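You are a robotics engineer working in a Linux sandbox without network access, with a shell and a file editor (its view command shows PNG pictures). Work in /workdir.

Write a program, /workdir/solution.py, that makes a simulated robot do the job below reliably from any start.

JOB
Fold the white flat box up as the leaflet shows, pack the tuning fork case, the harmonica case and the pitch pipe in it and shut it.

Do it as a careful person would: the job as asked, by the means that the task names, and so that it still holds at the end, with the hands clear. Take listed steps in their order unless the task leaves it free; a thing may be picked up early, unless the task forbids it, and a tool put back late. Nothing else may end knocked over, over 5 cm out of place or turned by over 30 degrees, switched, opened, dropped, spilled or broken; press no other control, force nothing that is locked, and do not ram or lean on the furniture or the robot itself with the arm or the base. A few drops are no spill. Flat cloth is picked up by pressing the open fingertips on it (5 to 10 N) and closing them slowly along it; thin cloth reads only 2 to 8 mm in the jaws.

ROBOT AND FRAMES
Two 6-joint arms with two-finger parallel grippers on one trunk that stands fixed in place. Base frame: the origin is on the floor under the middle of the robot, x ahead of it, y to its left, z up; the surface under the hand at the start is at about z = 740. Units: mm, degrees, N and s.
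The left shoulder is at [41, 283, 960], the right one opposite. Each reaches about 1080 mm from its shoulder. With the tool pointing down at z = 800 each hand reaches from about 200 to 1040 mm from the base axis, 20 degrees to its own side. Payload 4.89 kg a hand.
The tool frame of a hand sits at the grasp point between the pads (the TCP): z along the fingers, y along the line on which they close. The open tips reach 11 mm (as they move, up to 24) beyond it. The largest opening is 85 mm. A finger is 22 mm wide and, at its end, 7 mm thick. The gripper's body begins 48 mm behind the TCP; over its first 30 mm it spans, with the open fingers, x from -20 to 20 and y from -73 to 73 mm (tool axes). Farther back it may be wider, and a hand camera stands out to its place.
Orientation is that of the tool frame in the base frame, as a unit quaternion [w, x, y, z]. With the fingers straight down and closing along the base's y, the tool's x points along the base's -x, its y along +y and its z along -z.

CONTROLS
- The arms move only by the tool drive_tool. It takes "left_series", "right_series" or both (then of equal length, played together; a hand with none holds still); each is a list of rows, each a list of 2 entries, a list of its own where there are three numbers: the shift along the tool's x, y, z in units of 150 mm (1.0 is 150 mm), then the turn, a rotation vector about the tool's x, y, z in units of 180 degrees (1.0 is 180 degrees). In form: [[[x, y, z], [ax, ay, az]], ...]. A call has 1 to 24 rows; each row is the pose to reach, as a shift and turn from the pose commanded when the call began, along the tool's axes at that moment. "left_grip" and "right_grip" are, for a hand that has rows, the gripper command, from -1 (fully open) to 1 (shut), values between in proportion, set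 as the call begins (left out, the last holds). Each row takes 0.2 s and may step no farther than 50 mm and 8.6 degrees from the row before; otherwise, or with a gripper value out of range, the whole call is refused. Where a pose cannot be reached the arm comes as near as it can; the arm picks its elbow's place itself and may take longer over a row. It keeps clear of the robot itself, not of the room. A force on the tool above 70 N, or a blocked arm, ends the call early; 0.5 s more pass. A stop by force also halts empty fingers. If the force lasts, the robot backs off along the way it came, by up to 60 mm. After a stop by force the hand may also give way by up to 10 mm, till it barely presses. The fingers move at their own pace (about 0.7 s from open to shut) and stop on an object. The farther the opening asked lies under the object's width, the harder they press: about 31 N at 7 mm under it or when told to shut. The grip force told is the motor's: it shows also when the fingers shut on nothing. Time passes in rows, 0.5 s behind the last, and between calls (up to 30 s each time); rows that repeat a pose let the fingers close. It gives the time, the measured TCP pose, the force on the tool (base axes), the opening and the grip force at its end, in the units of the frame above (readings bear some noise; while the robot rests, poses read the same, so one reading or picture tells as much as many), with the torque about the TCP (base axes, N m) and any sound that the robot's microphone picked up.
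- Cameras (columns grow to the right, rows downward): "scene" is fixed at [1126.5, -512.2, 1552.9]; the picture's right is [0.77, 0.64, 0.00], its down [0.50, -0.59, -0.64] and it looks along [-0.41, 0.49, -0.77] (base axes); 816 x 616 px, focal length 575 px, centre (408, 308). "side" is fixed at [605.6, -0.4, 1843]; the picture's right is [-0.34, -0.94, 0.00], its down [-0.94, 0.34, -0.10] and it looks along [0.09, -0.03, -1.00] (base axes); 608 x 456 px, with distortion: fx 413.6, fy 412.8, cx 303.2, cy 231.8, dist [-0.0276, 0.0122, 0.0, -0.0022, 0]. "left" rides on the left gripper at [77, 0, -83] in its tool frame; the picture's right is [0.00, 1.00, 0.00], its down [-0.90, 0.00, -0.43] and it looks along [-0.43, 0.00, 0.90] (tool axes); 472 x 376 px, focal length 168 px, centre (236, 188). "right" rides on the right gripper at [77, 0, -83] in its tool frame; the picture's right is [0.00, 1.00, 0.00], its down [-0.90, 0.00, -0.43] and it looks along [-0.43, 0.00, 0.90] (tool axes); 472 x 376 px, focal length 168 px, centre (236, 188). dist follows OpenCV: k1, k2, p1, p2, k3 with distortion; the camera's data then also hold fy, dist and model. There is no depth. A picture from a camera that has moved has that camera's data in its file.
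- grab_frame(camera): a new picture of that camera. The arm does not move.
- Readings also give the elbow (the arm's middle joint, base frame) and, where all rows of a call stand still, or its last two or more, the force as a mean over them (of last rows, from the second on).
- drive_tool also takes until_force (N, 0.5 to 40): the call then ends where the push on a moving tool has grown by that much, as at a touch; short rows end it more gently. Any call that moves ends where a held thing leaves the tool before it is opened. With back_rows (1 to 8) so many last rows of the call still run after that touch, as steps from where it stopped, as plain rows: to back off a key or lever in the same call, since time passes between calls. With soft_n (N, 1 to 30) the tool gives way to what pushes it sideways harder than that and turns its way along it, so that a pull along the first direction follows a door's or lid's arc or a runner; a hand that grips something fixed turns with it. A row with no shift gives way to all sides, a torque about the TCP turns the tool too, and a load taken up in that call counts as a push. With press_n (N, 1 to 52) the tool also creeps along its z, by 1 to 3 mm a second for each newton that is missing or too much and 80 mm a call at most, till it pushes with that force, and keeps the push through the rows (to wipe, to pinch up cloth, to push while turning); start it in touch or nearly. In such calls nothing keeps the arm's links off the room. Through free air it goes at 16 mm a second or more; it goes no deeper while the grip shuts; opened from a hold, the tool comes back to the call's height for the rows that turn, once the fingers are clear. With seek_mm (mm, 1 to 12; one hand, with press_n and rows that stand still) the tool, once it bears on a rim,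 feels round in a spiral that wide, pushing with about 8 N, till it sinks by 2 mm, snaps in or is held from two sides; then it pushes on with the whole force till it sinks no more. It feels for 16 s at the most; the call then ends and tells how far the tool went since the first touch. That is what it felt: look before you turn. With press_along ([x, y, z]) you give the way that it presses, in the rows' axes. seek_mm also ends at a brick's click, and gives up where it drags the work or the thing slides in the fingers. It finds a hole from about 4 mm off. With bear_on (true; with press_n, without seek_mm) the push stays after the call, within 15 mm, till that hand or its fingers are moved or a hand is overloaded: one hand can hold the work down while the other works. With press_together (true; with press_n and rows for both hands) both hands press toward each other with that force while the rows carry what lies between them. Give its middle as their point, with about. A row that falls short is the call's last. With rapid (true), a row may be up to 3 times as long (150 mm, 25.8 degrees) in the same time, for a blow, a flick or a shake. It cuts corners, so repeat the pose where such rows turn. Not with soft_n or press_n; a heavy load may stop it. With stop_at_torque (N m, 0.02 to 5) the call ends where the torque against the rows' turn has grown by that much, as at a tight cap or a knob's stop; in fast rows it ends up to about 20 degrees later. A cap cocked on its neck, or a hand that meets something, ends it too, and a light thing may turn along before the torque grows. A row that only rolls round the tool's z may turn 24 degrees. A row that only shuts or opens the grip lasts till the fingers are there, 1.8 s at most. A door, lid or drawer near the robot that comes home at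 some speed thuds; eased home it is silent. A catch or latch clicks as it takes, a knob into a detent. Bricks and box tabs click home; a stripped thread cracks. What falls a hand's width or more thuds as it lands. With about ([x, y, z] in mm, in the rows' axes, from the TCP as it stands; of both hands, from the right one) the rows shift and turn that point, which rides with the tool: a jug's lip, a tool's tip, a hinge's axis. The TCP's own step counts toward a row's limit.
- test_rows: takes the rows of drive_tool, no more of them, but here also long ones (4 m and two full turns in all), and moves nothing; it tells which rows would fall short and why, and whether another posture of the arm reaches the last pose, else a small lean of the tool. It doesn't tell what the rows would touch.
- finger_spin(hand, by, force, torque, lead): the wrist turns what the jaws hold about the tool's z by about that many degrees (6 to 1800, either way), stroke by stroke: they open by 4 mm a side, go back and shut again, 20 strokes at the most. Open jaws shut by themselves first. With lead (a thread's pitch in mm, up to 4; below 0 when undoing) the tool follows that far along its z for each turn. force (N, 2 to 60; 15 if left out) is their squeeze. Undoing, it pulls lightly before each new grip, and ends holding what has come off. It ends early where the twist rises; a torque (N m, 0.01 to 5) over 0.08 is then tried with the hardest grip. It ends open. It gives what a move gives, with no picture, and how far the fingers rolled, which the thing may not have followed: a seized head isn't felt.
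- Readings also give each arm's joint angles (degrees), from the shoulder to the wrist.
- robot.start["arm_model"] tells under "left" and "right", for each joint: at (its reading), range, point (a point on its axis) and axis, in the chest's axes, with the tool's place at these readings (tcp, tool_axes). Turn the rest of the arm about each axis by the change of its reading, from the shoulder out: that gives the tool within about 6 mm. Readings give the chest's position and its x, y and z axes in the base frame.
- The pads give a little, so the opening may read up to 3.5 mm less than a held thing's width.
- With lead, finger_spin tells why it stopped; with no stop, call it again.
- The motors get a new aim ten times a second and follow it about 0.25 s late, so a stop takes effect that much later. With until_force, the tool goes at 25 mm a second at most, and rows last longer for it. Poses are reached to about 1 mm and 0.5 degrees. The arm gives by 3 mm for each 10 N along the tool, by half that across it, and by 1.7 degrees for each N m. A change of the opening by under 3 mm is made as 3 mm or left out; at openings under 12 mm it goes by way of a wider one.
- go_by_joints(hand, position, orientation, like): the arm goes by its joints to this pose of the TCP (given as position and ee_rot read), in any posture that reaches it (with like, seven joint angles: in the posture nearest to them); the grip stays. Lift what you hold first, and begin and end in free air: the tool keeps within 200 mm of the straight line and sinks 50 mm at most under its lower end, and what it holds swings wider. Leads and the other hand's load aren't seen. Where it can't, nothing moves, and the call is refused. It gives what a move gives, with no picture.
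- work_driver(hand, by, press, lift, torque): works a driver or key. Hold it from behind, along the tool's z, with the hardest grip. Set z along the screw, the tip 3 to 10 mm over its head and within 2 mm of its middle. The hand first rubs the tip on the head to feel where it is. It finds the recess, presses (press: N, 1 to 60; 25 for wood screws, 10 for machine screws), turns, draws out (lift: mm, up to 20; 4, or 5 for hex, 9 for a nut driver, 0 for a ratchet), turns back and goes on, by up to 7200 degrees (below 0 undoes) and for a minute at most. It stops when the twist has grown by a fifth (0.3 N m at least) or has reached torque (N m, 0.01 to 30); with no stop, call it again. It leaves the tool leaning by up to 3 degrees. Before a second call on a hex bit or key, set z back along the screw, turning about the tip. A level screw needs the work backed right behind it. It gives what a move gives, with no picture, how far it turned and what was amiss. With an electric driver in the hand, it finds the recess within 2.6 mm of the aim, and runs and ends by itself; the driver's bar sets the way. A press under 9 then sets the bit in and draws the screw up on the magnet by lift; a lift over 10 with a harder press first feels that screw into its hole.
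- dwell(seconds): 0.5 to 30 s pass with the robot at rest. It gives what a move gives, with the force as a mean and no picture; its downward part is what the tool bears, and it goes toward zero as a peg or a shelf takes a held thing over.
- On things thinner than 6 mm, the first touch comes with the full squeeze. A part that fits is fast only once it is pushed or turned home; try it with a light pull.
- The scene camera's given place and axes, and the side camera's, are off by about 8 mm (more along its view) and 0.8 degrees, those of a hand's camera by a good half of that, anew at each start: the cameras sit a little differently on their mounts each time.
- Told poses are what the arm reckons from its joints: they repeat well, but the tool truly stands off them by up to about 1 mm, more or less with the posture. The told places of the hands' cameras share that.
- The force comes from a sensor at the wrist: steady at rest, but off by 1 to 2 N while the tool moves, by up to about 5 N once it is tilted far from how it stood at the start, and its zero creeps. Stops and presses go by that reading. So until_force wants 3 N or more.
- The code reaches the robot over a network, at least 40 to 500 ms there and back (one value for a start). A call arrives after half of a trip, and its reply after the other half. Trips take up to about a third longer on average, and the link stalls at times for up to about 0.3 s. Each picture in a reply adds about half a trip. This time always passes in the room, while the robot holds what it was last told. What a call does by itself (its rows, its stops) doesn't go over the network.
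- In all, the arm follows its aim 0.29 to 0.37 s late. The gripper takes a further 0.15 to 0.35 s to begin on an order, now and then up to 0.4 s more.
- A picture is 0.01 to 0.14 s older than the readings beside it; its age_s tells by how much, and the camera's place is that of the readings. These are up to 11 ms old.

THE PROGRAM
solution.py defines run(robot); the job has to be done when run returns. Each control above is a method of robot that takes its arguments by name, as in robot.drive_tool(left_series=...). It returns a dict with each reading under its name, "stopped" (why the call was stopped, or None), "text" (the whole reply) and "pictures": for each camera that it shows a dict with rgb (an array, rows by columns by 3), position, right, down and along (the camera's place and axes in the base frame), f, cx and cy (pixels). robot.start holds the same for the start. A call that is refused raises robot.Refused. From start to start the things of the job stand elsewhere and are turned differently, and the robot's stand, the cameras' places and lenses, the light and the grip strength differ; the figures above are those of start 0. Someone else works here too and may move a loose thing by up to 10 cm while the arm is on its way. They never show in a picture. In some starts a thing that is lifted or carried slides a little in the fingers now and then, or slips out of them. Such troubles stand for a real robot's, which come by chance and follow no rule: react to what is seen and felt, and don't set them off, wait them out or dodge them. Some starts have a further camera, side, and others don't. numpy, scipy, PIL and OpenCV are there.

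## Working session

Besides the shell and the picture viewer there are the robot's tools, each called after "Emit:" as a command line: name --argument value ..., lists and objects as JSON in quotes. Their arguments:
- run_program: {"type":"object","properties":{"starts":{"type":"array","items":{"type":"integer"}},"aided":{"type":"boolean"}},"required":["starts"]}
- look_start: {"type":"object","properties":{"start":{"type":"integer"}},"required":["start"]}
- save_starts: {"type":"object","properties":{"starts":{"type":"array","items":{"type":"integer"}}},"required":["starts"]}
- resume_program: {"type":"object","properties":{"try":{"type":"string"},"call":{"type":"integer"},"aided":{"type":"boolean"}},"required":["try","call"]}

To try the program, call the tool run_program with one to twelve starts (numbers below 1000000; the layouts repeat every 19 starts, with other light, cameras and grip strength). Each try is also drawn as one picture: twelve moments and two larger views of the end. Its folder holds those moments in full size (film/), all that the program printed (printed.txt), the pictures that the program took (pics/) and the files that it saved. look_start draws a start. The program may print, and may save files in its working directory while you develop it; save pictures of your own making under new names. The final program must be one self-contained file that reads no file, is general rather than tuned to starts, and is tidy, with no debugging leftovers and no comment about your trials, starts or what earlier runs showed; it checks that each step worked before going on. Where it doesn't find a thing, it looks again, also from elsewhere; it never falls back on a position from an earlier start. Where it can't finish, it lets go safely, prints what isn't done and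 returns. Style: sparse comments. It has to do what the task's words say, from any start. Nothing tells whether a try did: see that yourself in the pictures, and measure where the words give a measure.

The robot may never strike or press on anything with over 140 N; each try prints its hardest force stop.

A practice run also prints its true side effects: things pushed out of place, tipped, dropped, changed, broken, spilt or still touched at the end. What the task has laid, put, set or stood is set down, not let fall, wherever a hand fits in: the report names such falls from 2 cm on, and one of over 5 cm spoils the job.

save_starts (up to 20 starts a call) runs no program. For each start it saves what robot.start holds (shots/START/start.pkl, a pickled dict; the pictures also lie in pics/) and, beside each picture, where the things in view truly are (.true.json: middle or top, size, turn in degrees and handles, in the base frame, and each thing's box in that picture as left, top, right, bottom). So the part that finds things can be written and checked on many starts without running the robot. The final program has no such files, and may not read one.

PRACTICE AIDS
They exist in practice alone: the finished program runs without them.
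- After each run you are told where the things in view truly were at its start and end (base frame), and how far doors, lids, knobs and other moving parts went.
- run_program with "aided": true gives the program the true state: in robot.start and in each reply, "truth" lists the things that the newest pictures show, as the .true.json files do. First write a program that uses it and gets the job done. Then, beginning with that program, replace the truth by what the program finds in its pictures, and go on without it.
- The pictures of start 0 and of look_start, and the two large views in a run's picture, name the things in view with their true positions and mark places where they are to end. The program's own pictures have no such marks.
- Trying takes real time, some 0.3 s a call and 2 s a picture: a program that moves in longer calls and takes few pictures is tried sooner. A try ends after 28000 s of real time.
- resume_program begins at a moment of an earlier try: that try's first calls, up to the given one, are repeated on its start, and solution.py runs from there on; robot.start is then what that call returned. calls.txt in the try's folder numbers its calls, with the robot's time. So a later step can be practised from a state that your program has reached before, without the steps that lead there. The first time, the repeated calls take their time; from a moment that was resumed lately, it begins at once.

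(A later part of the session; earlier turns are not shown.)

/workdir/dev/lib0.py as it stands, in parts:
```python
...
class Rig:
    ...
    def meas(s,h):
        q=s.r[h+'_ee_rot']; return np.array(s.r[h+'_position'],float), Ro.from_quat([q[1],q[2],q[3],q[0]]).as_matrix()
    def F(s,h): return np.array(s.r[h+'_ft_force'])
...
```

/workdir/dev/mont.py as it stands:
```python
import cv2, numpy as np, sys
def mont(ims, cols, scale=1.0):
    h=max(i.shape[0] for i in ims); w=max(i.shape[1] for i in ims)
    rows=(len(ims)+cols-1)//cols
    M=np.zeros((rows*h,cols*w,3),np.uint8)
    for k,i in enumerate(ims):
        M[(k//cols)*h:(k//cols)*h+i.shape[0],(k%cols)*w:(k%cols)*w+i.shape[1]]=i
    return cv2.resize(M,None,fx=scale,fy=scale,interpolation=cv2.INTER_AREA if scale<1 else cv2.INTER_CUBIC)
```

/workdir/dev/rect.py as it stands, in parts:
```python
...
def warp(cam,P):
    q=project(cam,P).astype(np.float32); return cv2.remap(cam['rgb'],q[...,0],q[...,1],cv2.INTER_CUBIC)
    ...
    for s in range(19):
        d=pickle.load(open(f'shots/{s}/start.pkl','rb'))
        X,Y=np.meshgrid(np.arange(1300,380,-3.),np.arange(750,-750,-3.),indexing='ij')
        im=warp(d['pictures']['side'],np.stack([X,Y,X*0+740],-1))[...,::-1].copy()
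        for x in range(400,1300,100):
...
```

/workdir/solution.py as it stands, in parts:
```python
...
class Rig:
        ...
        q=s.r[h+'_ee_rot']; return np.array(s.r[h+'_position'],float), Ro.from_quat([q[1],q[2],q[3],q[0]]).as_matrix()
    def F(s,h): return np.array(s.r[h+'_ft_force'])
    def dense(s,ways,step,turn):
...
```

View /workdir/dev/m1.png

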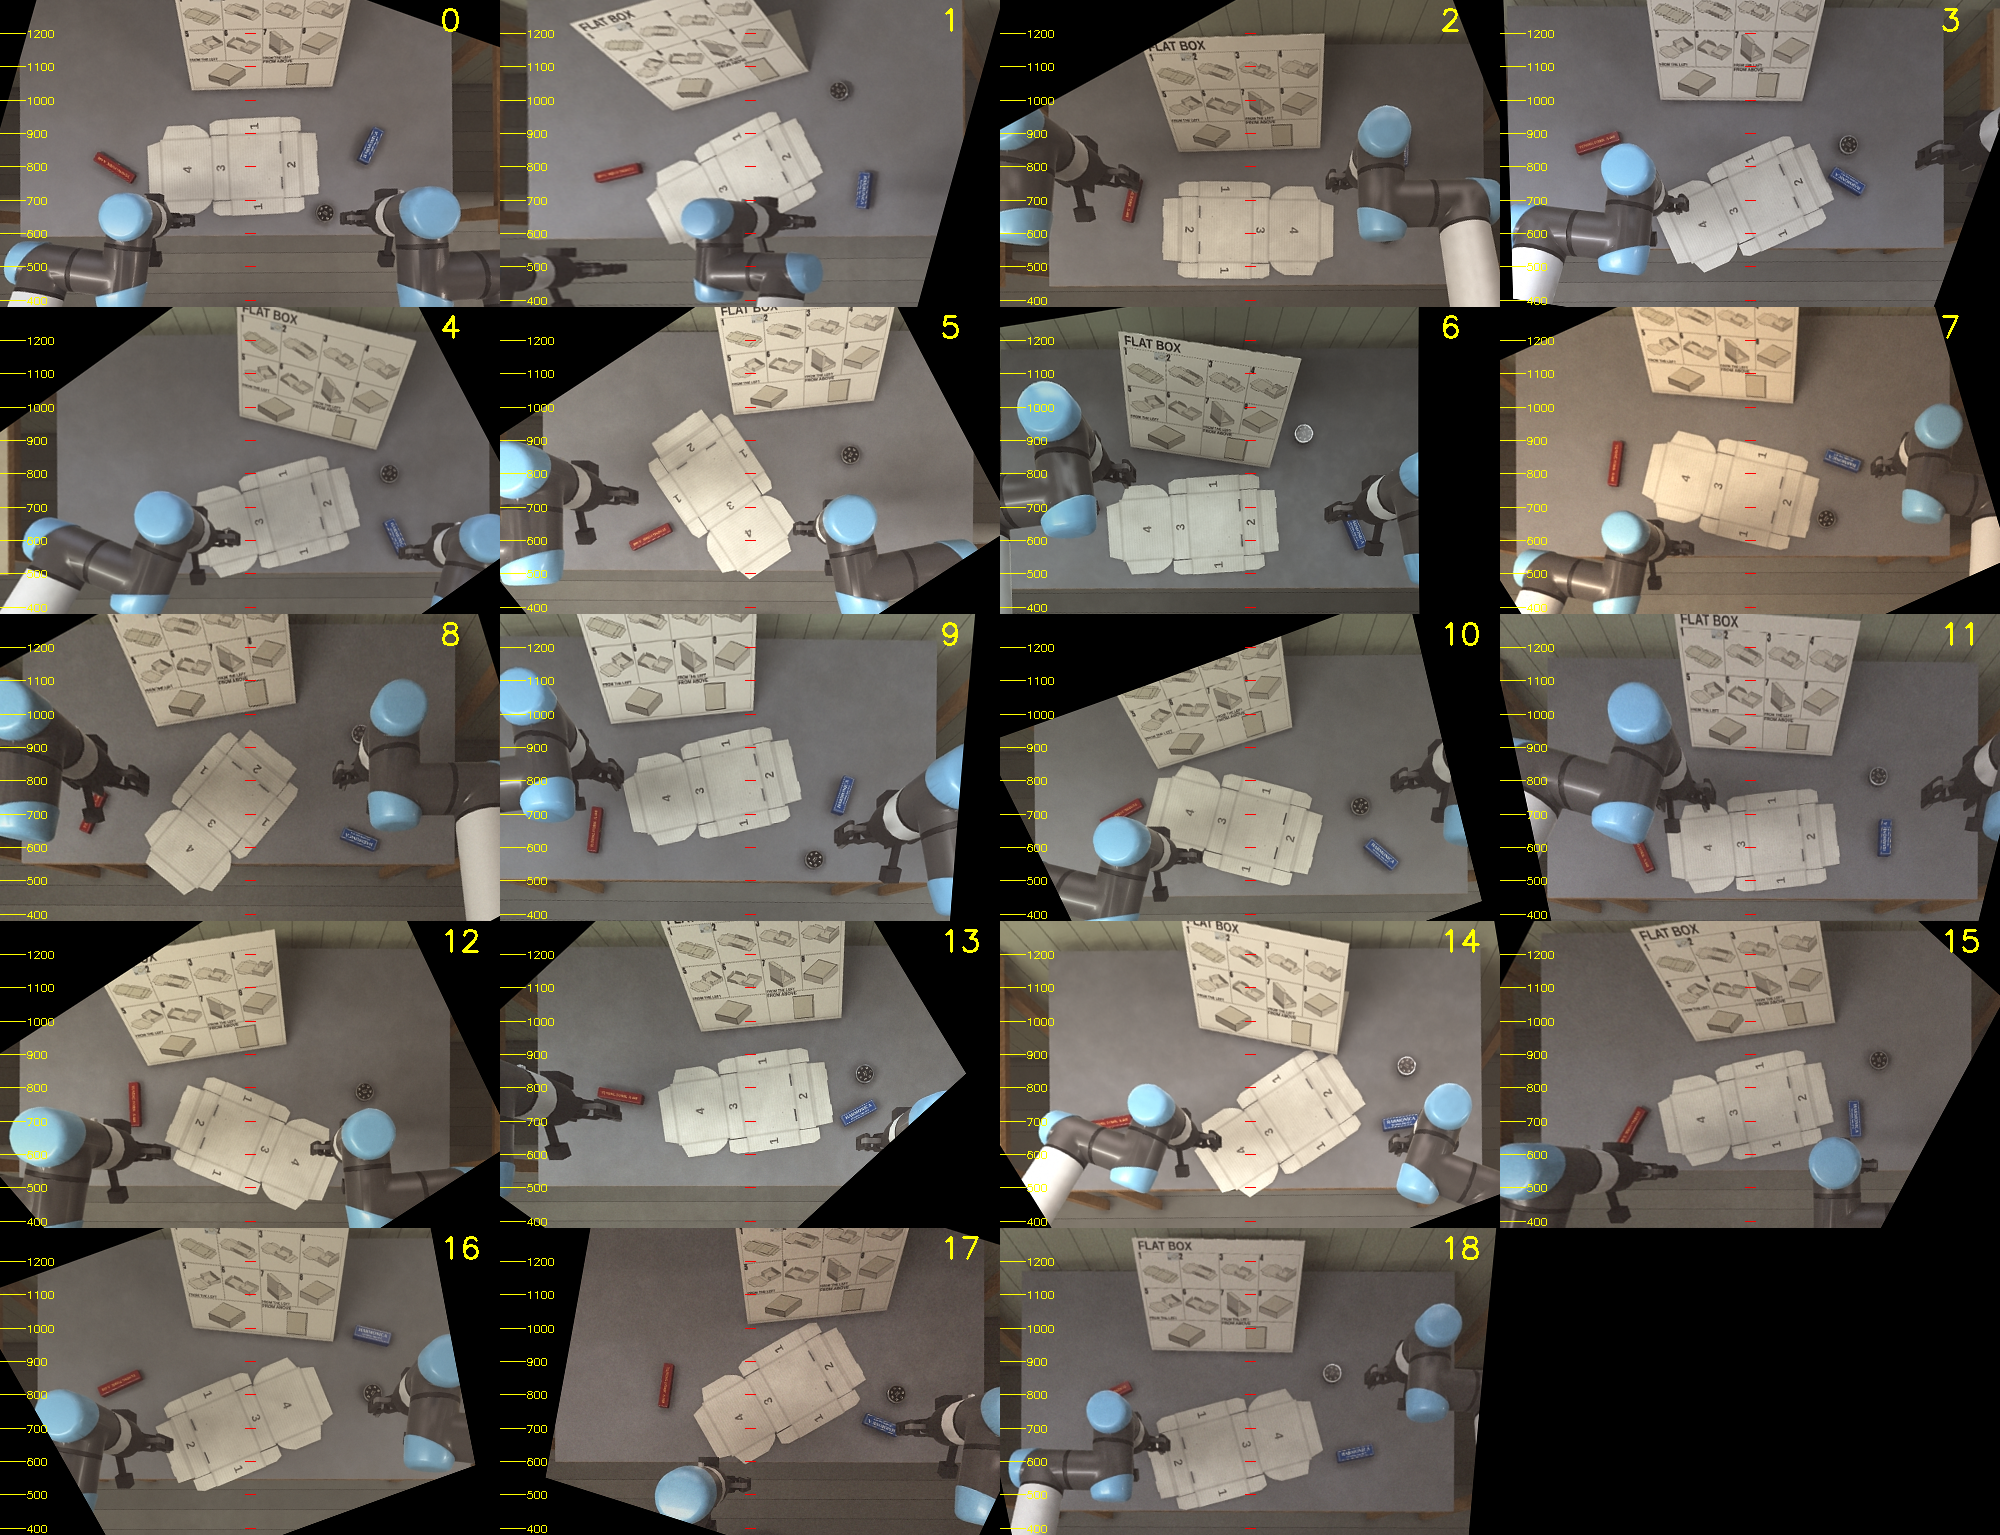

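View /workdir/dev/m2.png

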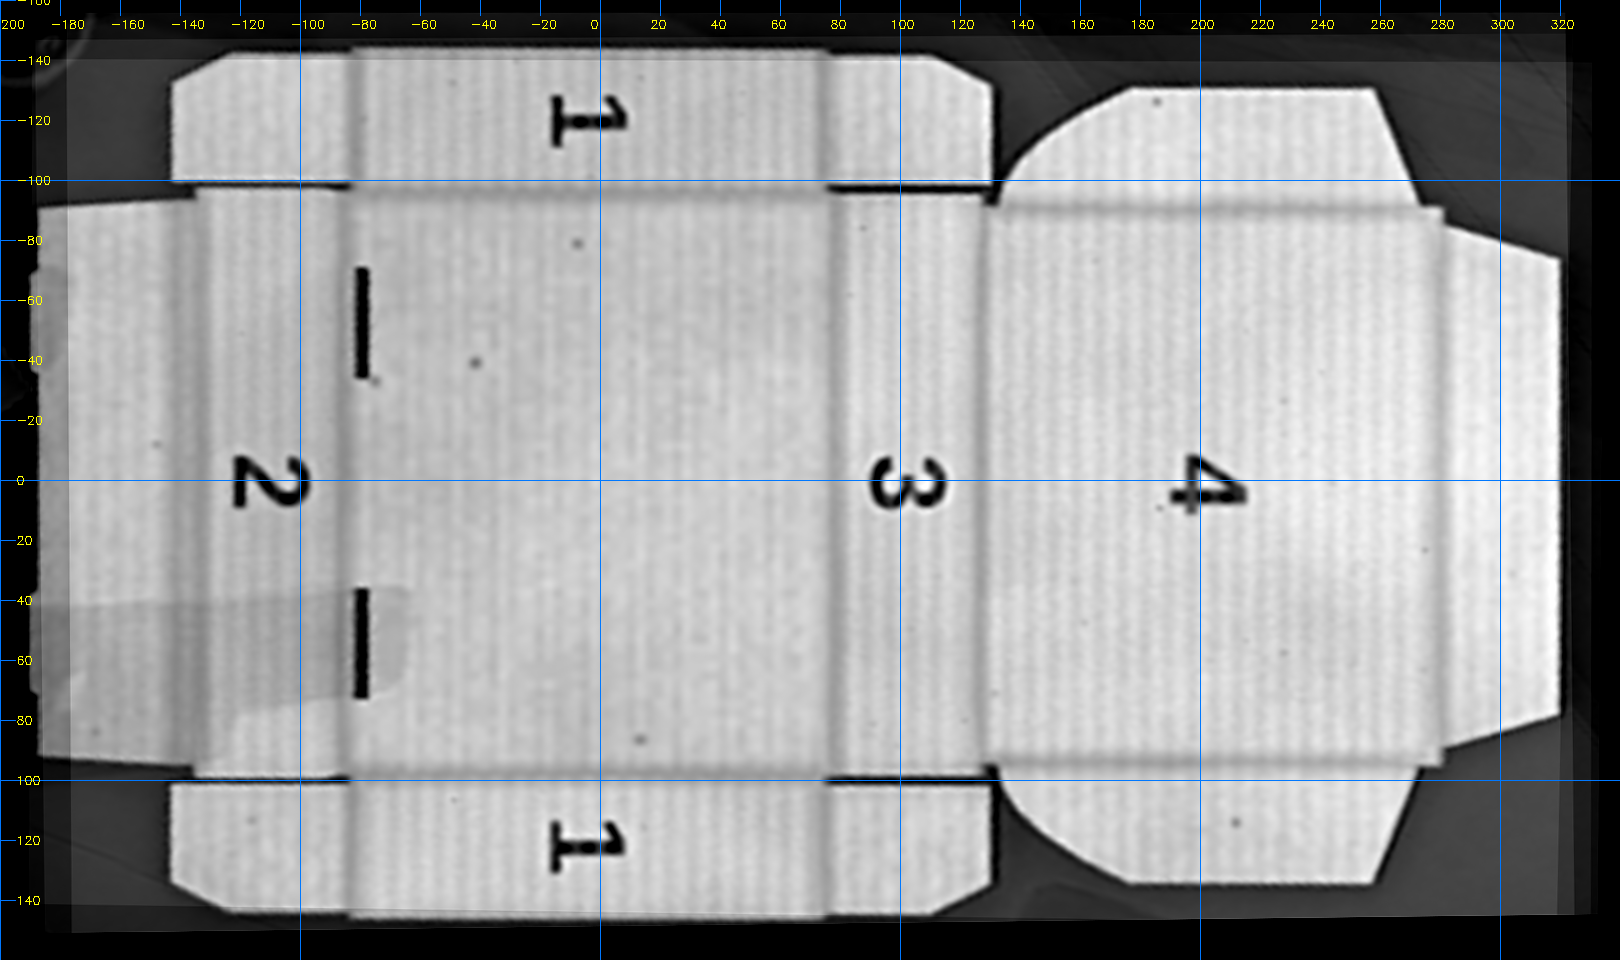

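```bash
cd /workdir && cat > dev/hand.py <<'EOF'
import sys; sys.path.insert(0,'dev')
from rect import *
def load(f):
    c=json.load(open(f[:-4]+'.json')); c['rgb']=cv2.imread(f); return c
def plane(cam,p,R,ax,off=0):
    A,Z=np.meshgrid(np.arange(-120,120,.5),np.arange(-320,40,.5))
    L=np.stack([A,A*0+off,Z] if ax=='x' else [A*0+off,A,Z],-1)
    im=warp(cam,p+L@R.T); im=np.clip(im*1.8,0,255).astype(np.uint8)
    for a in range(-120,120,20): cv2.line(im,((a+120)*2,0),((a+120)*2,720),(0,160,160) if a else (0,0,255),1); cv2.putText(im,str(a),((a+120)*2-10,712),0,.33,(0,255,255))
    for z in range(-320,40,20): cv2.line(im,(0,(z+320)*2),(480,(z+320)*2),(0,160,160) if z else (0,0,255),1); cv2.putText(im,str(z),(0,(z+320)*2-2),0,.33,(0,255,255))
    return im
D=np.diag([-1.,1,-1]); ims=[]
for s,h in ((16,'left'),(13,'left'),(9,'right')):
    d=pickle.load(open(f'shots/{s}/start.pkl','rb')); ims.append(plane(load(f'shots/{s}/pics/000_scene.png'),np.array(d[h+'_position']),D,'x'))
from scipy.spatial.transform import Rotation as Ro
import glob
f=sorted(glob.glob('runs/003_start0/pics/*_scene.png'))[3]
ims.append(plane(load(f),np.array([646.2,-26.9,798.9]),Ro.from_euler('z',2.3,degrees=True).as_matrix()@D,'y',0))
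cv2.imwrite('dev/m1.png',mont(ims,4))
EOF
python3 dev/hand.py
```

```text
(no output)
```

View /workdir/dev/m1.png

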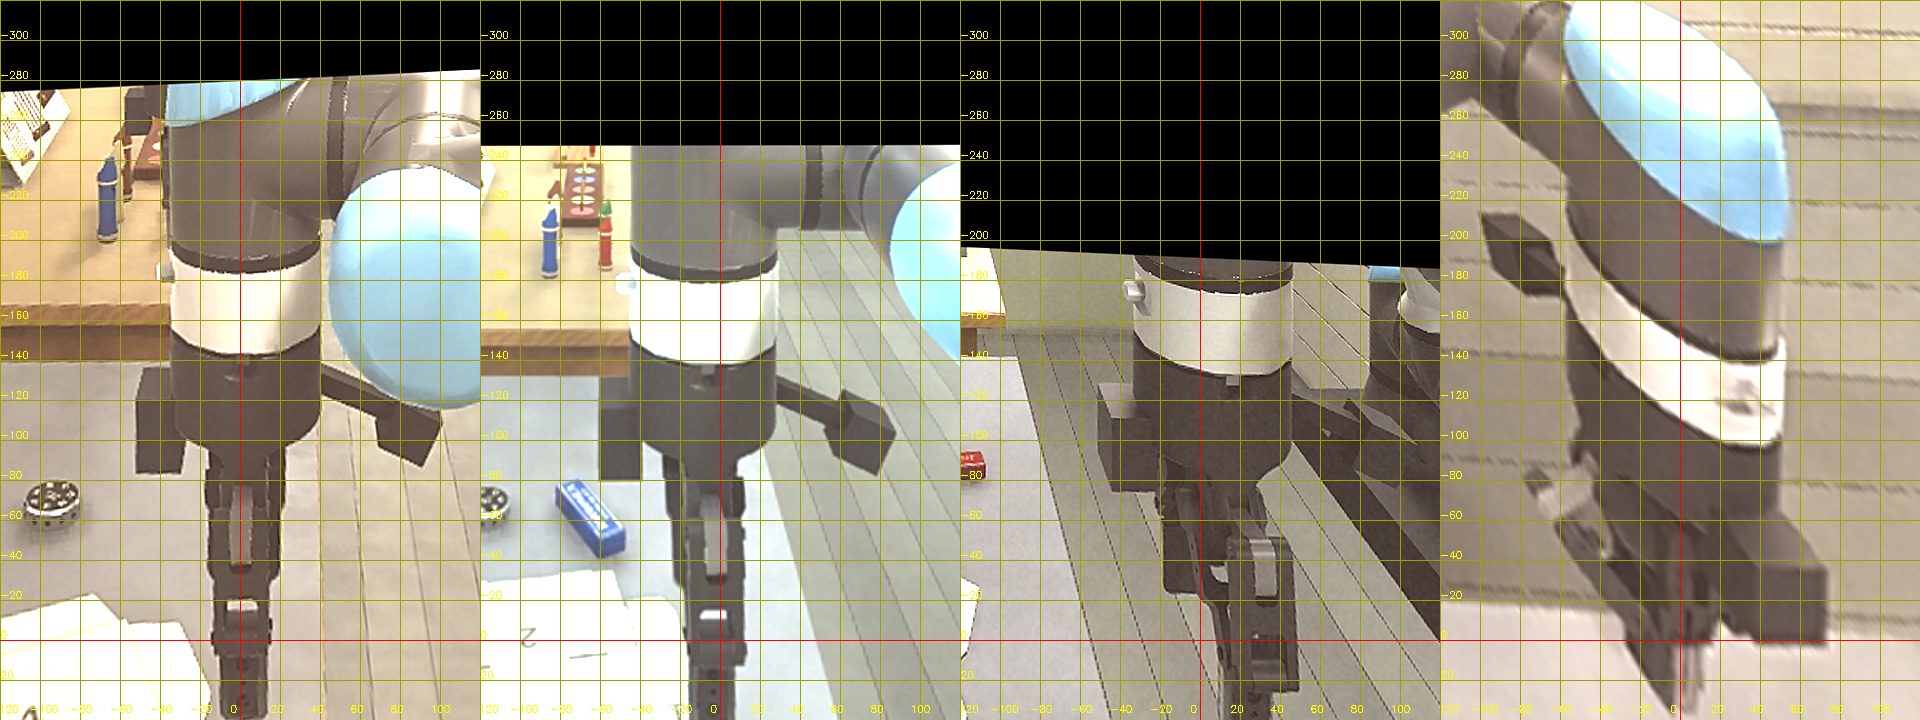

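```bash
cd /workdir && cat > dev/kin.py <<'EOF'
import numpy as np, pickle
from scipy.spatial.transform import Rotation as Ro
M=pickle.load(open('/workdir/shots/0/start.pkl','rb'))['arm_model']
CH=np.array([0,0,960.]); J=[0,1,3,4,5,6]
def rod(a,t):
    K=np.array([[0,-a[2],a[1]],[a[2],0,-a[0]],[-a[1],a[0],0]]); return np.eye(3)+np.sin(t)*K+(1-np.cos(t))*K@K
class Arm:
    def __init__(s,h):
        m=M[h]; s.h=h; s.at=np.radians(m['at'])[J]; s.rng=np.radians(m['range'])[J]; s.pt=np.array(m['point'])[J]+CH
        s.ax=np.array(m['axis'])[J]; s.ax/=np.linalg.norm(s.ax,axis=1)[:,None]; s.tcp=np.array(m['tcp'])+CH; s.R0=np.array(m['tool_axes']).T; s.q=s.at.copy()
    def fk(s,q):
        R=np.eye(3); t=np.zeros(3); P=[];Ax=[]
        for i in range(6):
            P.append(R@s.pt[i]+t); Ax.append(R@s.ax[i]); Ri=rod(s.ax[i],q[i]-s.at[i]); t=t+R@(s.pt[i]-Ri@s.pt[i]); R=R@Ri
        return R@s.tcp+t,R@s.R0,np.array(P),np.array(Ax)
    def ik(s,p,R,q=None,it=40):
        q=(s.q if q is None else q).copy()
        for _ in range(it):
            a,B,P,Ax=s.fk(q); e=np.r_[p-a,300*Ro.from_matrix(R@B.T).as_rotvec()]
            if np.linalg.norm(e)<.05: break
            Jm=np.r_[np.cross(Ax,a-P).T,300*Ax.T]; d=Jm.T@np.linalg.solve(Jm@Jm.T+25*np.eye(6),e)
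            q=np.clip(q+d*min(1,.3/np.abs(d).max()),s.rng[:,0],s.rng[:,1])
        return q,np.linalg.norm(e)
    def spheres(s,q,w=0):
        p,R,P,Ax=s.fk(q); L=hand_spheres(w); S=[np.r_[p+R@l[:3],l[3]] for l in L]
        def cap(a,b,r,n):
            for t in np.linspace(0,1,n): S.append(np.r_[a+(b-a)*t,r])
        z=R[:,2]; w3=p-242*z
        cap(p-140*z,p-260*z,42,5); cap(w3,P[4],42,3); 
        d=(P[4]-w3)/100; cap(P[4],P[4]+d*15,42,2); e=P[3]-P[4]; e/=np.linalg.norm(e); cap(P[4],P[3]+e*15,44,5); cap(P[3],P[2],45,10); cap(P[2],P[1],65,8)
        return np.array(S)
def hand_spheres(w):
    yo=37.6-(85-w)/2; tip=11+np.sqrt(57.1**2-yo**2)-43.3; L=[]
    for sg in (1,-1):
        for x in (-7,7):
            for z in (4,14,24): L.append((x,sg*(w/2+3.5),tip-z,4))
        L+= [(0,sg*(w/2+8),tip-38,14),(0,sg*(w/2+17),tip-52,15),(0,sg*(w/4+35),tip/2-56,16),(0,sg*(47+w/20),-62,18),(0,sg*20,-60,20)]
    L+=[(0,0,-100,38),(0,0,-125,38),(-38,12,-90,19),(-38,-12,-90,19),(-38,12,-112,19),(-38,-12,-112,19),(80,0,-97,21),(55,0,-115,12)]
    return np.array(L)
NH=len(hand_spheres(0))
def gap(a,b):
    d=np.linalg.norm(a[:,None,:3]-b[None,:,:3],axis=2)-a[:,None,3]-b[None,:,3]; i=np.unravel_index(d.argmin(),d.shape); return d.min(),i
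if __name__=='__main__':
    D=np.diag([-1.,1,-1]); A=Arm('right')
    for name,R in [('down',D),('side20',Ro.from_euler('x',20,degrees=True).as_matrix()@D),('side35',Ro.from_euler('x',35,degrees=True).as_matrix()@D),('fwd10',Ro.from_euler('y',-10,degrees=True).as_matrix()@D),('fwd20',Ro.from_euler('y',-20,degrees=True).as_matrix()@D),('back15',Ro.from_euler('y',15,degrees=True).as_matrix()@D)]:
        out=[]
        for y in (-400,-300,-200,-100,0,100,200):
            q=A.at.copy(); best=0
            for x in range(600,1150,5):
                q,e=A.ik(np.array([x,y,741.])-24*R[:,2],R,q)
                if e>.5 or np.degrees(q[2])<18: break
                best=x
            out.append(best)
        print(name,out)
EOF
python3 dev/kin.py
```

```text
down [975, 965, 945, 915, 870, 810, 730]
side20 [970, 975, 965, 945, 915, 865, 805]
side35 [960, 975, 970, 960, 935, 895, 840]
fwd10 [1020, 1010, 990, 960, 915, 855, 775]
fwd20 [1060, 1050, 1030, 1000, 955, 900, 820]
back15 [900, 890, 875, 840, 795, 740, 660]
```

```bash
cd /workdir && cat > dev/core.py <<'EOF'
import numpy as np, cv2
from scipy.spatial.transform import Rotation as Ro
np.set_printoptions(precision=1, suppress=True, linewidth=160)

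TABLE = 740.0
UP = np.array([0., 0., 1.])
HANDS = ('left', 'right')


def vec(*a):
    return np.array(a, float)


def unit(a):
    return a / np.linalg.norm(a)


def sin(deg):
    return np.sin(np.radians(deg))


def cos(deg):
    return np.cos(np.radians(deg))


def tip_reach(width):
    """How far the fingertips reach beyond the TCP at an opening."""
    return np.sqrt(57.1 ** 2 - (width / 2 - 4.9) ** 2) * 0.95 - 29.85


class Frame:
    """Axes on the table: u away from the robot, v from the front wall to the lid."""

    def __init__(self, xy, heading, side):
        self.o = vec(xy[0], xy[1], TABLE)
        self.heading, self.side = heading, side
        self.axes = np.array([[cos(heading), -sin(heading) * side, 0],
                              [sin(heading), cos(heading) * side, 0], [0, 0, 1]])

    def at(self, u, v, z=0.0):
        return self.o + self.axes @ vec(u, v, z)

    def dir(self, u, v, z=0.0):
        return self.axes @ vec(u, v, z)

    def local(self, p):
        return (np.asarray(p) - self.o) @ self.axes

    def hand(self, camera=(-1, 0), lean=(0, 0)):
        """Tool axes with the camera towards (u, v) and the wrist leaning by (u, v) degrees."""
        z = -unit(self.dir(*np.tan(np.radians(lean)), 1))
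        y = unit(np.cross(z, self.dir(*camera)))
        return np.column_stack([np.cross(y, z), y, z])


def tip_pose(point, R, width=0.0, towards=None):
    """Pose with the fingertips' lowest point, or their leading edge, at a point."""
    mid = R[:, 2] * tip_reach(width)
    corners = np.array([[x, y, 0] for x in (-11, 11) for y in (-width / 2 - 7, width / 2 + 7)]) @ R.T
    p = point - mid - UP * corners[:, 2].min()
    if towards is not None:
        p = p - towards * (corners @ towards).max()
    return p, R


class Arms:
    """Absolute poses on top of drive_tool's relative rows."""

    def __init__(self, robot):
        self.robot, self.last = robot, robot.start
        self.aim = {h: self.pose(h) for h in HANDS}
        self.short = False
        self.calls = 0

    def pose(self, hand):
        w, x, y, z = self.last[hand + '_ee_rot']
        return vec(*self.last[hand + '_position']), Ro.from_quat([x, y, z, w]).as_matrix()

    def force(self, hand):
        return vec(*self.last[hand + '_ft_force'])

    def width(self, hand):
        return self.last[hand + '_width']

    def _rows(self, ways, step, turn):
        rows, prev = {h: [] for h in ways}, dict(self.aim)
        for i in range(max(map(len, ways.values()))):
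            goal = {h: w[min(i, len(w) - 1)] for h, w in ways.items()}
            spin = {h: Ro.from_matrix(prev[h][1].T @ goal[h][1]).as_rotvec() for h in ways}
            n = max(max(np.linalg.norm(goal[h][0] - prev[h][0]) / step,
                        np.degrees(np.linalg.norm(spin[h])) / turn) for h in ways)
            n = max(1, int(np.ceil(n - 1e-6)))
            for h in ways:
                p, R = prev[h]
                rows[h] += [(p + (goal[h][0] - p) * k / n, R @ Ro.from_rotvec(spin[h] * k / n).as_matrix())
                            for k in range(1, n + 1)]
            prev.update(goal)
        return rows

    def move(self, ways, step=45.0, turn=8.4, grip=None, along=None, **options):
        """Drives hands through lists of poses; False if stopped or out of reach."""
        rows = self._rows(ways, step, turn)
        for first in range(0, max(map(len, rows.values())), 24):
            args = dict(options)
            for h in rows:
                p0, R0 = self.aim[h]
                args[h + '_series'] = [[(R0.T @ (p - p0) / 150).tolist(),
                                        (Ro.from_matrix(R0.T @ R).as_rotvec() / np.pi).tolist()]
                                       for p, R in rows[h][first:first + 24]]
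                if grip and h in grip:
                    args[h + '_grip'] = float(np.clip(1 - 2 * grip[h] / 85, -1, 1))
                if along is not None:
                    args['press_along'] = (R0.T @ along).tolist()
            self.last = self.robot.drive_tool(**args)
            self.calls += 1
            self.short = 'out of reach' in self.last['text']
            self.note()
            for h in rows:
                self.aim[h] = rows[h][first:first + 24][-1]
                if self.short or (self.last['stopped'] and 'until_force' not in options):
                    self.aim[h] = self.pose(h)
                elif self.last['stopped'] or 'press_n' in options:
                    self.aim[h] = (self.pose(h)[0], self.aim[h][1])
            if self.last['stopped'] or self.short:
                return False
        return True

    def go(self, hand, *poses, grip=None, **options):
        return self.move({hand: poses}, grip=None if grip is None else {hand: grip}, **options)

    def shifted(self, hand, by):
        return self.aim[hand][0] + by, self.aim[hand][1]

    def note(self):
        pass
EOF
cat > dev/aid.py <<'EOF'
class AidArms(Arms):
    def __init__(s,robot):
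        s.T={}; s.fresh=set(); Arms.__init__(s,robot); s.take(robot.start); s.base=0
    def take(s,r):
        s.fresh=set()
        for t in r.get('truth') or []:
            n=t['name'].replace('white flat box ',''); s.T[n]=t; s.fresh.add(n)
    def note(s):
        s.take(s.last)
        odd=[l for l in s.last['text'].split('\n') if not l.startswith(('left_','right_','time','chest','left joints allow','right joints allow')) and 'as much as was asked' not in l]
        if odd: print('  ! #%d'%s.calls,[l[:130] for l in odd])
    def look(s,cam='scene'):
        g=s.robot.grab_frame(camera=cam); s.calls+=1; s.take(g); return g
    def angle(s,name):
        for cam in ('left','right','scene','side'):
            if name in s.fresh: break
            s.look(cam)
        if name not in s.fresh: print('  stale',name)
        return s.T[name]['now'] if name in s.T else 0
    def ang(s): return ' '.join('%s%s%.0f'%(''.join(w[0] for w in n.split()) if ' ' in n else n,'=' if n in s.fresh else '~',t['now']) for n,t in sorted(s.T.items()) if 'now' in t and abs(t['now'])>.5)
    def true_frame(s):
        b=s.T['white flat box']; c=vec(*b['centre'][:2]); a=b['yaw']
        loc={'lid flap':282.6,'lid':129.6,'inner wall':-136.5,'wall top':-129.7,'front wall':-81.5,'back wall':81.5}
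        flat=lambda n: n in s.fresh and abs(s.T[n]['pivot'][2]-741.4)<1.5
        pts=[(0,c)]+[(v,vec(*s.T[n]['pivot'][:2])) for n,v in loc.items() if flat(n)]
        if np.ptp([v for v,_ in pts])>200:
            k,c=np.polyfit([v for v,_ in pts],np.array([p for _,p in pts]),1); a=np.degrees(np.arctan2(-k[0],k[1]))
        side=1 if abs(a)<90 else -1
        return Frame(c,a if side==1 else (a+360)%360-180,side)
    def st(s,tag,box,*hands):
        f=s.true_frame()
        print('%-9s #%d t%.0f'%(tag,s.calls,s.last['time']),*['%s%s F%s'%(h[0],box.local(s.pose(h)[0]),s.force(h)@box.axes) for h in hands],'|',s.ang(),'d%s %.1f'%(box.local(f.o)[:2],f.heading-box.heading))
EOF
cat > dev/mock.py <<'EOF'
import sys,json,glob,pickle,importlib.util; sys.path.insert(0,'/workdir/dev')
from kin import *
class Mock:
    class Refused(Exception): pass
    def __init__(s,start,verbose=False):
        s.start=pickle.load(open(f'/workdir/shots/{start}/start.pkl','rb')); T={}
        for f in glob.glob(f'/workdir/shots/{start}/pics/*.true.json'):
            for t in json.load(open(f))['things']: T[t['name']]=t
        s.truth=s.start['truth']=list(T.values()); s.arm={h:Arm(h) for h in ('left','right')}; s.cmd={}; s.w={}; s.t=0; s.n=0; s.v=verbose; s.warn=[]
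        for h,a in s.arm.items():
            s.cmd[h]=(np.array(s.start[h+'_position']),np.diag([-1.,1,-1])); a.q,_=a.ik(*s.cmd[h]); s.w[h]=85
    def reply(s,stopped=None):
        r={'stopped':stopped,'text':'time: 0','time':s.t,'truth':s.truth,'pictures':{}}
        for h,(p,R) in s.cmd.items():
            q=Ro.from_matrix(R).as_quat(); r.update({h+'_position':p.tolist(),h+'_ee_rot':[q[3],*q[:3]],h+'_ft_force':[0,0,0],h+'_torque':[0,0,0],h+'_width':s.w[h],h+'_gripper_force':0,h+'_joint angles':np.insert(np.degrees(s.arm[h].q),2,0).tolist()})
        return r
    def grab_frame(s,camera):
        s.n+=1; return {'truth':s.truth,'pictures':s.start['pictures']}
    def dwell(s,seconds): s.t+=seconds; s.n+=1; return s.reply()
    def drive_tool(s,**k):
        s.n+=1; c0=dict(s.cmd); hs=[h for h in s.arm if h+'_series' in k]; n=len(k[hs[0]+'_series']); assert 1<=n<=24 and all(len(k[h+'_series'])==n for h in hs)
        for h in hs:
            if h+'_grip' in k: s.w[h]=(1-k[h+'_grip'])*42.5
        worst=(1e9,); err=0; el=999; low=1e9; j6=0
        for i in range(n):
            for h in hs:
                d,rv=k[h+'_series'][i]; p=c0[h][0]+c0[h][1]@np.array(d)*150; R=c0[h][1]@Ro.from_rotvec(np.array(rv)*np.pi).as_matrix()
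                assert np.linalg.norm(p-s.cmd[h][0])<=50.01 and np.degrees(Ro.from_matrix(R@s.cmd[h][1].T).magnitude())<=8.61
                s.cmd[h]=(p,R); a=s.arm[h]; a.q,e=a.ik(p,R); err=max(err,e); el=min(el,np.degrees(a.q[2])); j6=max(j6,abs(np.degrees(a.q[5])))
            S=[a.spheres(a.q,s.w[h]) for h,a in s.arm.items()]; g,ij=gap(*S)
            if g<worst[0]: worst=(g,i,[int(x) if x<NH else 'arm%d'%(x-NH) for x in ij])
            low=min(low,min((x[NH:,2]-x[NH:,3]).min() for x in S))
        s.t+=n*.2+.8
        if s.v or err>.5 or worst[0]<15 or el<20 or low<800 or j6>165:
            import traceback
            st=[f.name+':%d'%f.lineno for f in traceback.extract_stack() if f.filename.endswith('solution.py') and f.name not in('move','go','run')]
            print('   MOCK #%d'%s.n,'/'.join(st[-3:]),hs,'err %.1f elbow %.0f j6 %.0f low %.0f gap %.0f'%(err,el,j6,low,worst[0]),worst[1:])
        return s.reply()
if __name__=='__main__':
    sp=importlib.util.spec_from_file_location('sol','/workdir/solution.py'); m=importlib.util.module_from_spec(sp); sp.loader.exec_module(m); m.DRY=True; m.print=lambda *a,**k:None
    for st in sys.argv[1:]:
        r=Mock(int(st)); print('start',st); m.run(r); print(' time %.0f calls %d'%(r.t,r.n))
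EOF
cat > dev/mech.py <<'EOF'
DRY=False
HALF=1.4
EDGE={0:588,11:455,15:552,13:505,2:447,12:505,9:500,6:452}
class Job:
    def __init__(s,robot):
        s.a=AidArms(robot); s.box=s.a.true_frame()
        s.F,s.L=('right','left') if s.box.side==1 else ('left','right')
    def relocate(s):
        if not DRY: s.box=s.a.true_frame()
    def st(s,tag,*h): s.a.st(tag,s.box,*h)
    def way(s,hand,pose,z=85):
        p,R=s.a.aim[hand]; top=TABLE+z+24
        return [(vec(*p[:2],max(p[2],top)),R),(vec(*pose[0][:2],max(pose[0][2],top)),pose[1]),pose]
    def drag(s,goal):
        a,b=s.a,s.box
        def poses(f,z): return {s.F:tip_pose(f.at(0,-40,z),f.hand(lean=(-8,-12))),s.L:tip_pose(f.at(20,230,z),f.hand(lean=(-8,12)))}
        a.move({h:s.way(h,p)[1:] for h,p in poses(b,8).items()},grip={s.F:0,s.L:0})
        a.move({h:[a.aim[h]]*4 for h in HANDS},press_n=8); s.st('pressed',s.F,s.L)
        z={h:a.aim[h][0][2]-p[0][2] for h,p in poses(b,0).items()}
        fs=[Frame(b.o+(goal.o-b.o)*t,b.heading+(goal.heading-b.heading)*t,b.side) for t in np.linspace(0,1,7)[1:]]
        a.move({h:[poses(f,z[h]-2)[h] for f in fs] for h in HANDS},step=12); s.box=goal; s.st('dragged',s.F,s.L)
        a.move({h:[a.shifted(h,UP*30)] for h in HANDS},step=15); s.relocate()
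    def hold(s,hand,pose,other,opose,force=35,grip=0,z=85):
        a=s.a
        a.move({hand:s.way(hand,pose,z),other:s.way(other,opose,z)},grip={hand:0,other:grip})
        a.go(hand,*[a.aim[hand]]*6,press_n=force,along=-UP,bear_on=True); s.st('hold',hand)
    def lift(s,hand,hinge,d,L,R,N,top=45,w=0):
        a=s.a; P=lambda r,al,z=0: tip_pose(hinge-d*r*cos(al)+UP*(r*sin(al)+z),R,w,d)
        a.go(hand,P(L+6,0,-3),step=2,until_force=4)
        z0=a.aim[hand][0][2]-P(L+6,0)[0][2]; s.st('probe',hand)
        p0=a.aim[hand][0]
        arc=[(p0+d*L*(1-cos(al))+UP*L*sin(al),R) for al in [0]*6+list(np.linspace(0,top,11)[1:])]
        a.go(hand,*arc,press_n=N,along=d); s.st('lifted',hand)
    def push_pose(s,hinge,d,L,R,al,w=0,below=9):
        if al<=90: q=-d*(L*cos(al)+HALF*sin(al))+UP*(HALF+L*sin(al)-HALF*cos(al)-below)
        else: r=L-below; q=-d*(r*cos(al)+HALF*sin(al))+UP*(HALF+r*sin(al)-HALF*cos(al))
        return tip_pose(hinge+q,R,w,d)
    def settle(s,hand,name,pose,start,top,goal):
        a=s.a
        for k in range(3):
            a.go(hand,*[pose(al) for al in np.linspace(start,top,int((top-start)/9)+2)]); at=a.angle(name); s.st('at %.0f'%top,hand)
            start=top-42
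            a.go(hand,*[pose(al) for al in np.linspace(top,start,4)[1:]])
            rest=a.angle(name); print('   %s: asked %.0f was %.1f rest %.1f'%(name,top,at,rest))
            if DRY or rest>goal-2: return
            if rest<30: raise RuntimeError('fold')
            top=min(top+(goal-rest)*1.1,150)
    def fold(s,hand,name,hinge,d,L,R,N,top,goal=90):
        a=s.a
        for k in range(2):
            s.lift(hand,hinge,d,L,R,N)
            P=lambda al: s.push_pose(hinge,d,L,R,al)
            out=tip_pose(hinge-d*(L+6)+UP*(L*sin(45)),R,0,d)
            a.go(hand,out,tip_pose(hinge-d*(L+6)+UP*4,R,0,d),step=15); s.st('let go',hand)
            if DRY or a.angle(name)>15: break
            N+=5
        else: raise RuntimeError('lift')
        s.settle(hand,name,P,18,top,goal)
    def name(s,sg,part): return ('right ' if sg*s.box.side>0 else 'left ')+part
    def sides(s):
        for sg in (-1,1):
            b=s.box; R=b.hand(lean=(0,-8)); d=b.dir(-sg,0); hinge=b.at(sg*96.5,-10)
            s.hold(s.L,tip_pose(b.at(-sg*45,10,8),b.hand(lean=(0,28))),s.F,tip_pose(hinge-d*54.2+UP*4,R,0,d))
            s.fold(s.F,s.name(sg,'side'),hinge,d,48.2,R,15,100 if sg<0 else 112); s.relocate()
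    def ears(s):
        for end,hand,other in ((-1,s.F,s.L),(1,s.L,s.F)):
            for sg in (-1,1):
                b=s.box; R=b.hand(lean=(0,end*8)); hinge=b.at(sg*96.5,end*78.3,22)
                def P(al):
                    t=b.dir(-sg*sin(al),end*cos(al)); n=b.dir(sg*cos(al),end*sin(al))
                    return tip_pose(hinge+t*40+n*(HALF+11*abs(cos(al))+8*abs(sin(al))),R)
                if sg<0: s.hold(other,tip_pose(b.at(0,-end*20,8),b.hand(lean=(0,-end*25))),hand,P(-18),force=20)
                else: s.a.go(hand,*s.way(hand,P(-18),60))
                s.settle(hand,s.name(sg,'front ear' if end<0 else 'back ear'),P,-18,112,90)
            s.relocate()
    def front(s):
        a,b,F=s.a,s.box,s.F; R=b.hand(); d=b.dir(0,1); hinge=b.at(0,-81.5); W=34; L=102.1
        s.hold(s.L,tip_pose(b.at(0,35,8),b.hand(lean=(0,22))),F,tip_pose(hinge-d*(L+6)+UP*4,R,W,d),force=30,grip=W)
        s.lift(F,hinge,d,L,R,9,top=35,w=W)
        a.go(F,tip_pose(hinge-d*(L+6)+UP*L*sin(35),R,W,d),tip_pose(hinge-d*(L+6)+UP*8,R,W,d),step=15); s.st('let go',F)
        if not DRY and a.angle('front wall')<8: raise RuntimeError('lift')
        a.go(F,*[s.push_pose(hinge,d,L,R,al,W,12) for al in range(15,91,5)]); s.st('wall up',F); a.look('scene'); a.look(s.L)
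        T=lambda v,z,w=W: tip_pose(b.at(0,v,z),R,w,d)
        a.go(F,*[T(-81.5+40*sin(al),50+40*cos(al)) for al in range(0,61,10)]); s.st('60',F)
        a.go(F,T(-44,63),T(-43,56),T(-43,51)); s.st('90',F); a.look('scene'); a.look(s.L)
        a.go(F,T(-43,42),step=4); s.st('z42',F)
        a.go(F,T(-42,30),step=4); s.st('z30',F)
        a.go(F,T(-42,15),step=4); s.st('z15',F); a.look('scene'); a.look(s.L)
        for w in (26,18,12,0):
            a.go(F,tip_pose(b.at(0,-83+max(w,9)/2,15),R,w),step=4); a.go(F,a.aim[F],grip=w); s.st('w%d %.1f'%(w,a.width(F)),F)
        a.look('scene'); a.look(s.L)
        a.go(F,a.aim[F],grip=30); a.go(F,a.shifted(F,UP*70)); s.st('free',F); a.look('scene'); a.look(s.F)

def run(robot):
    j=Job(robot); x=j.box.o[0]
    edge={626:455,747:552,755:505,651:505,616:447,789:500}[int(j.a.T['white flat box']['centre'][0])]
    try:
        j.drag(Frame((edge+115,-50*j.box.side),0,j.box.side)); j.sides(); j.ears(); j.front()
    except RuntimeError as e:
        print('FAIL',e); j.a.look()
EOF
cat dev/core.py dev/aid.py dev/mech.py > solution.py; python3 -c "
import solution as s; print([round(s.tip_reach(w),1) for w in (0,20,40,60,85)])"; time python3 dev/mock.py 11 15 12
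```

```text
[np.float64(24.2), np.float64(24.2), np.float64(22.5), np.float64(18.9), np.float64(11.0)]
start 11
   MOCK #12 sides:230/hold:192 ['left', 'right'] err 0.0 elbow 76 j6 25 low 854 gap -21 (4, [21, 9])
   MOCK #19 ears:239/hold:192 ['left', 'right'] err 0.0 elbow 83 j6 25 low 858 gap 10 (4, [20, 9])
   MOCK #58 front:252 ['right'] err 0.0 elbow 107 j6 18 low 861 gap 14 (2, [20, 8])
   MOCK #61 front:253 ['right'] err 0.0 elbow 107 j6 18 low 861 gap 10 (2, [20, 9])
   MOCK #62 front:254 ['right'] err 0.0 elbow 107 j6 18 low 861 gap 6 (3, [20, 9])
   MOCK #63 front:255 ['right'] err 0.0 elbow 108 j6 18 low 861 gap 5 (1, [20, 9])
   MOCK #66 front:257 ['right'] err 0.0 elbow 108 j6 18 low 861 gap 8 (0, [20, 9])
   MOCK #67 front:257 ['right'] err 0.0 elbow 108 j6 17 low 861 gap 10 (0, [20, 9])
   MOCK #68 front:257 ['right'] err 0.0 elbow 108 j6 17 low 861 gap 12 (0, [20, 9])
   MOCK #69 front:257 ['right'] err 0.0 elbow 108 j6 17 low 861 gap 14 (0, [20, 9])
 time 111 calls 79
start 15
   MOCK #12 sides:230/hold:192 ['left', 'right'] err 0.0 elbow 52 j6 22 low 854 gap -21 (4, [21, 9])
   MOCK #27 ears:239/hold:192 ['left', 'right'] err 0.0 elbow 62 j6 22 low 858 gap 10 (4, [20, 9])
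   MOCK #66 front:252 ['right'] err 0.0 elbow 91 j6 15 low 861 gap 14 (2, [20, 8])
   MOCK #69 front:253 ['right'] err 0.0 elbow 91 j6 15 low 861 gap 10 (2, [20, 9])
   MOCK #70 front:254 ['right'] err 0.0 elbow 92 j6 15 low 861 gap 6 (3, [20, 9])
   MOCK #71 front:255 ['right'] err 0.0 elbow 92 j6 15 low 861 gap 5 (1, [20, 9])
   MOCK #74 front:257 ['right'] err 0.0 elbow 92 j6 15 low 861 gap 8 (0, [20, 9])
   MOCK #75 front:257 ['right'] err 0.0 elbow 92 j6 15 low 861 gap 10 (0, [20, 9])
   MOCK #76 front:257 ['right'] err 0.0 elbow 93 j6 15 low 861 gap 12 (0, [20, 9])
   MOCK #77 front:257 ['right'] err 0.0 elbow 93 j6 14 low 861 gap 14 (0, [20, 9])
 time 112 calls 87
start 12
   MOCK #12 sides:230/hold:192 ['left', 'right'] err 0.0 elbow 65 j6 23 low 854 gap -21 (4, [20, 10])
   MOCK #27 ears:239/hold:192 ['left', 'right'] err 0.0 elbow 73 j6 23 low 858 gap 9 (4, [20, 9])
   MOCK #66 front:252 ['left'] err 0.0 elbow 99 j6 16 low 861 gap 14 (2, [19, 9])
   MOCK #69 front:253 ['left'] err 0.0 elbow 99 j6 16 low 861 gap 10 (2, [20, 9])
   MOCK #70 front:254 ['left'] err 0.0 elbow 99 j6 16 low 861 gap 6 (3, [20, 9])
   MOCK #71 front:255 ['left'] err 0.0 elbow 100 j6 16 low 861 gap 5 (1, [20, 9])
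   MOCK #74 front:257 ['left'] err 0.0 elbow 100 j6 16 low 861 gap 8 (0, [20, 9])
   MOCK #75 front:257 ['left'] err 0.0 elbow 100 j6 16 low 861 gap 10 (0, [20, 9])
   MOCK #76 front:257 ['left'] err 0.0 elbow 100 j6 16 low 861 gap 12 (0, [20, 9])
   MOCK #77 front:257 ['left'] err 0.0 elbow 101 j6 16 low 861 gap 14 (0, [20, 9])
 time 110 calls 87
real	0m1.955s
user	0m2.116s
sys	0m0.037s
```

```bash
cd /workdir && python3 - <<'EOF'
s=open('dev/mech.py').read()
s=s.replace("""        a.move({hand:s.way(hand,pose,z),other:s.way(other,opose,z)},grip={hand:0,other:grip})
""","""        ways={}
        for h,p in ((hand,pose),(other,opose)):
            w=s.way(h,p,z); back=s.box.dir(0,-1 if h==s.F else 1)*45
            ways[h]=[w[0],(w[0][0]+back,w[0][1]),(w[1][0]+back,w[1][1]),w[1],w[2]]
        a.move(ways,grip={hand:0,other:grip})
""")
s=s.replace("tip_pose(b.at(0,35,8),b.hand(lean=(0,22)))","tip_pose(b.at(0,48,8),b.hand(lean=(0,22)))")
open('dev/mech.py','w').write(s)
EOF
cat dev/core.py dev/aid.py dev/mech.py > solution.py; python3 dev/mock.py 11 15 12
```

```text
start 11
 time 113 calls 79
start 15
 time 114 calls 87
start 12
 time 112 calls 87
```

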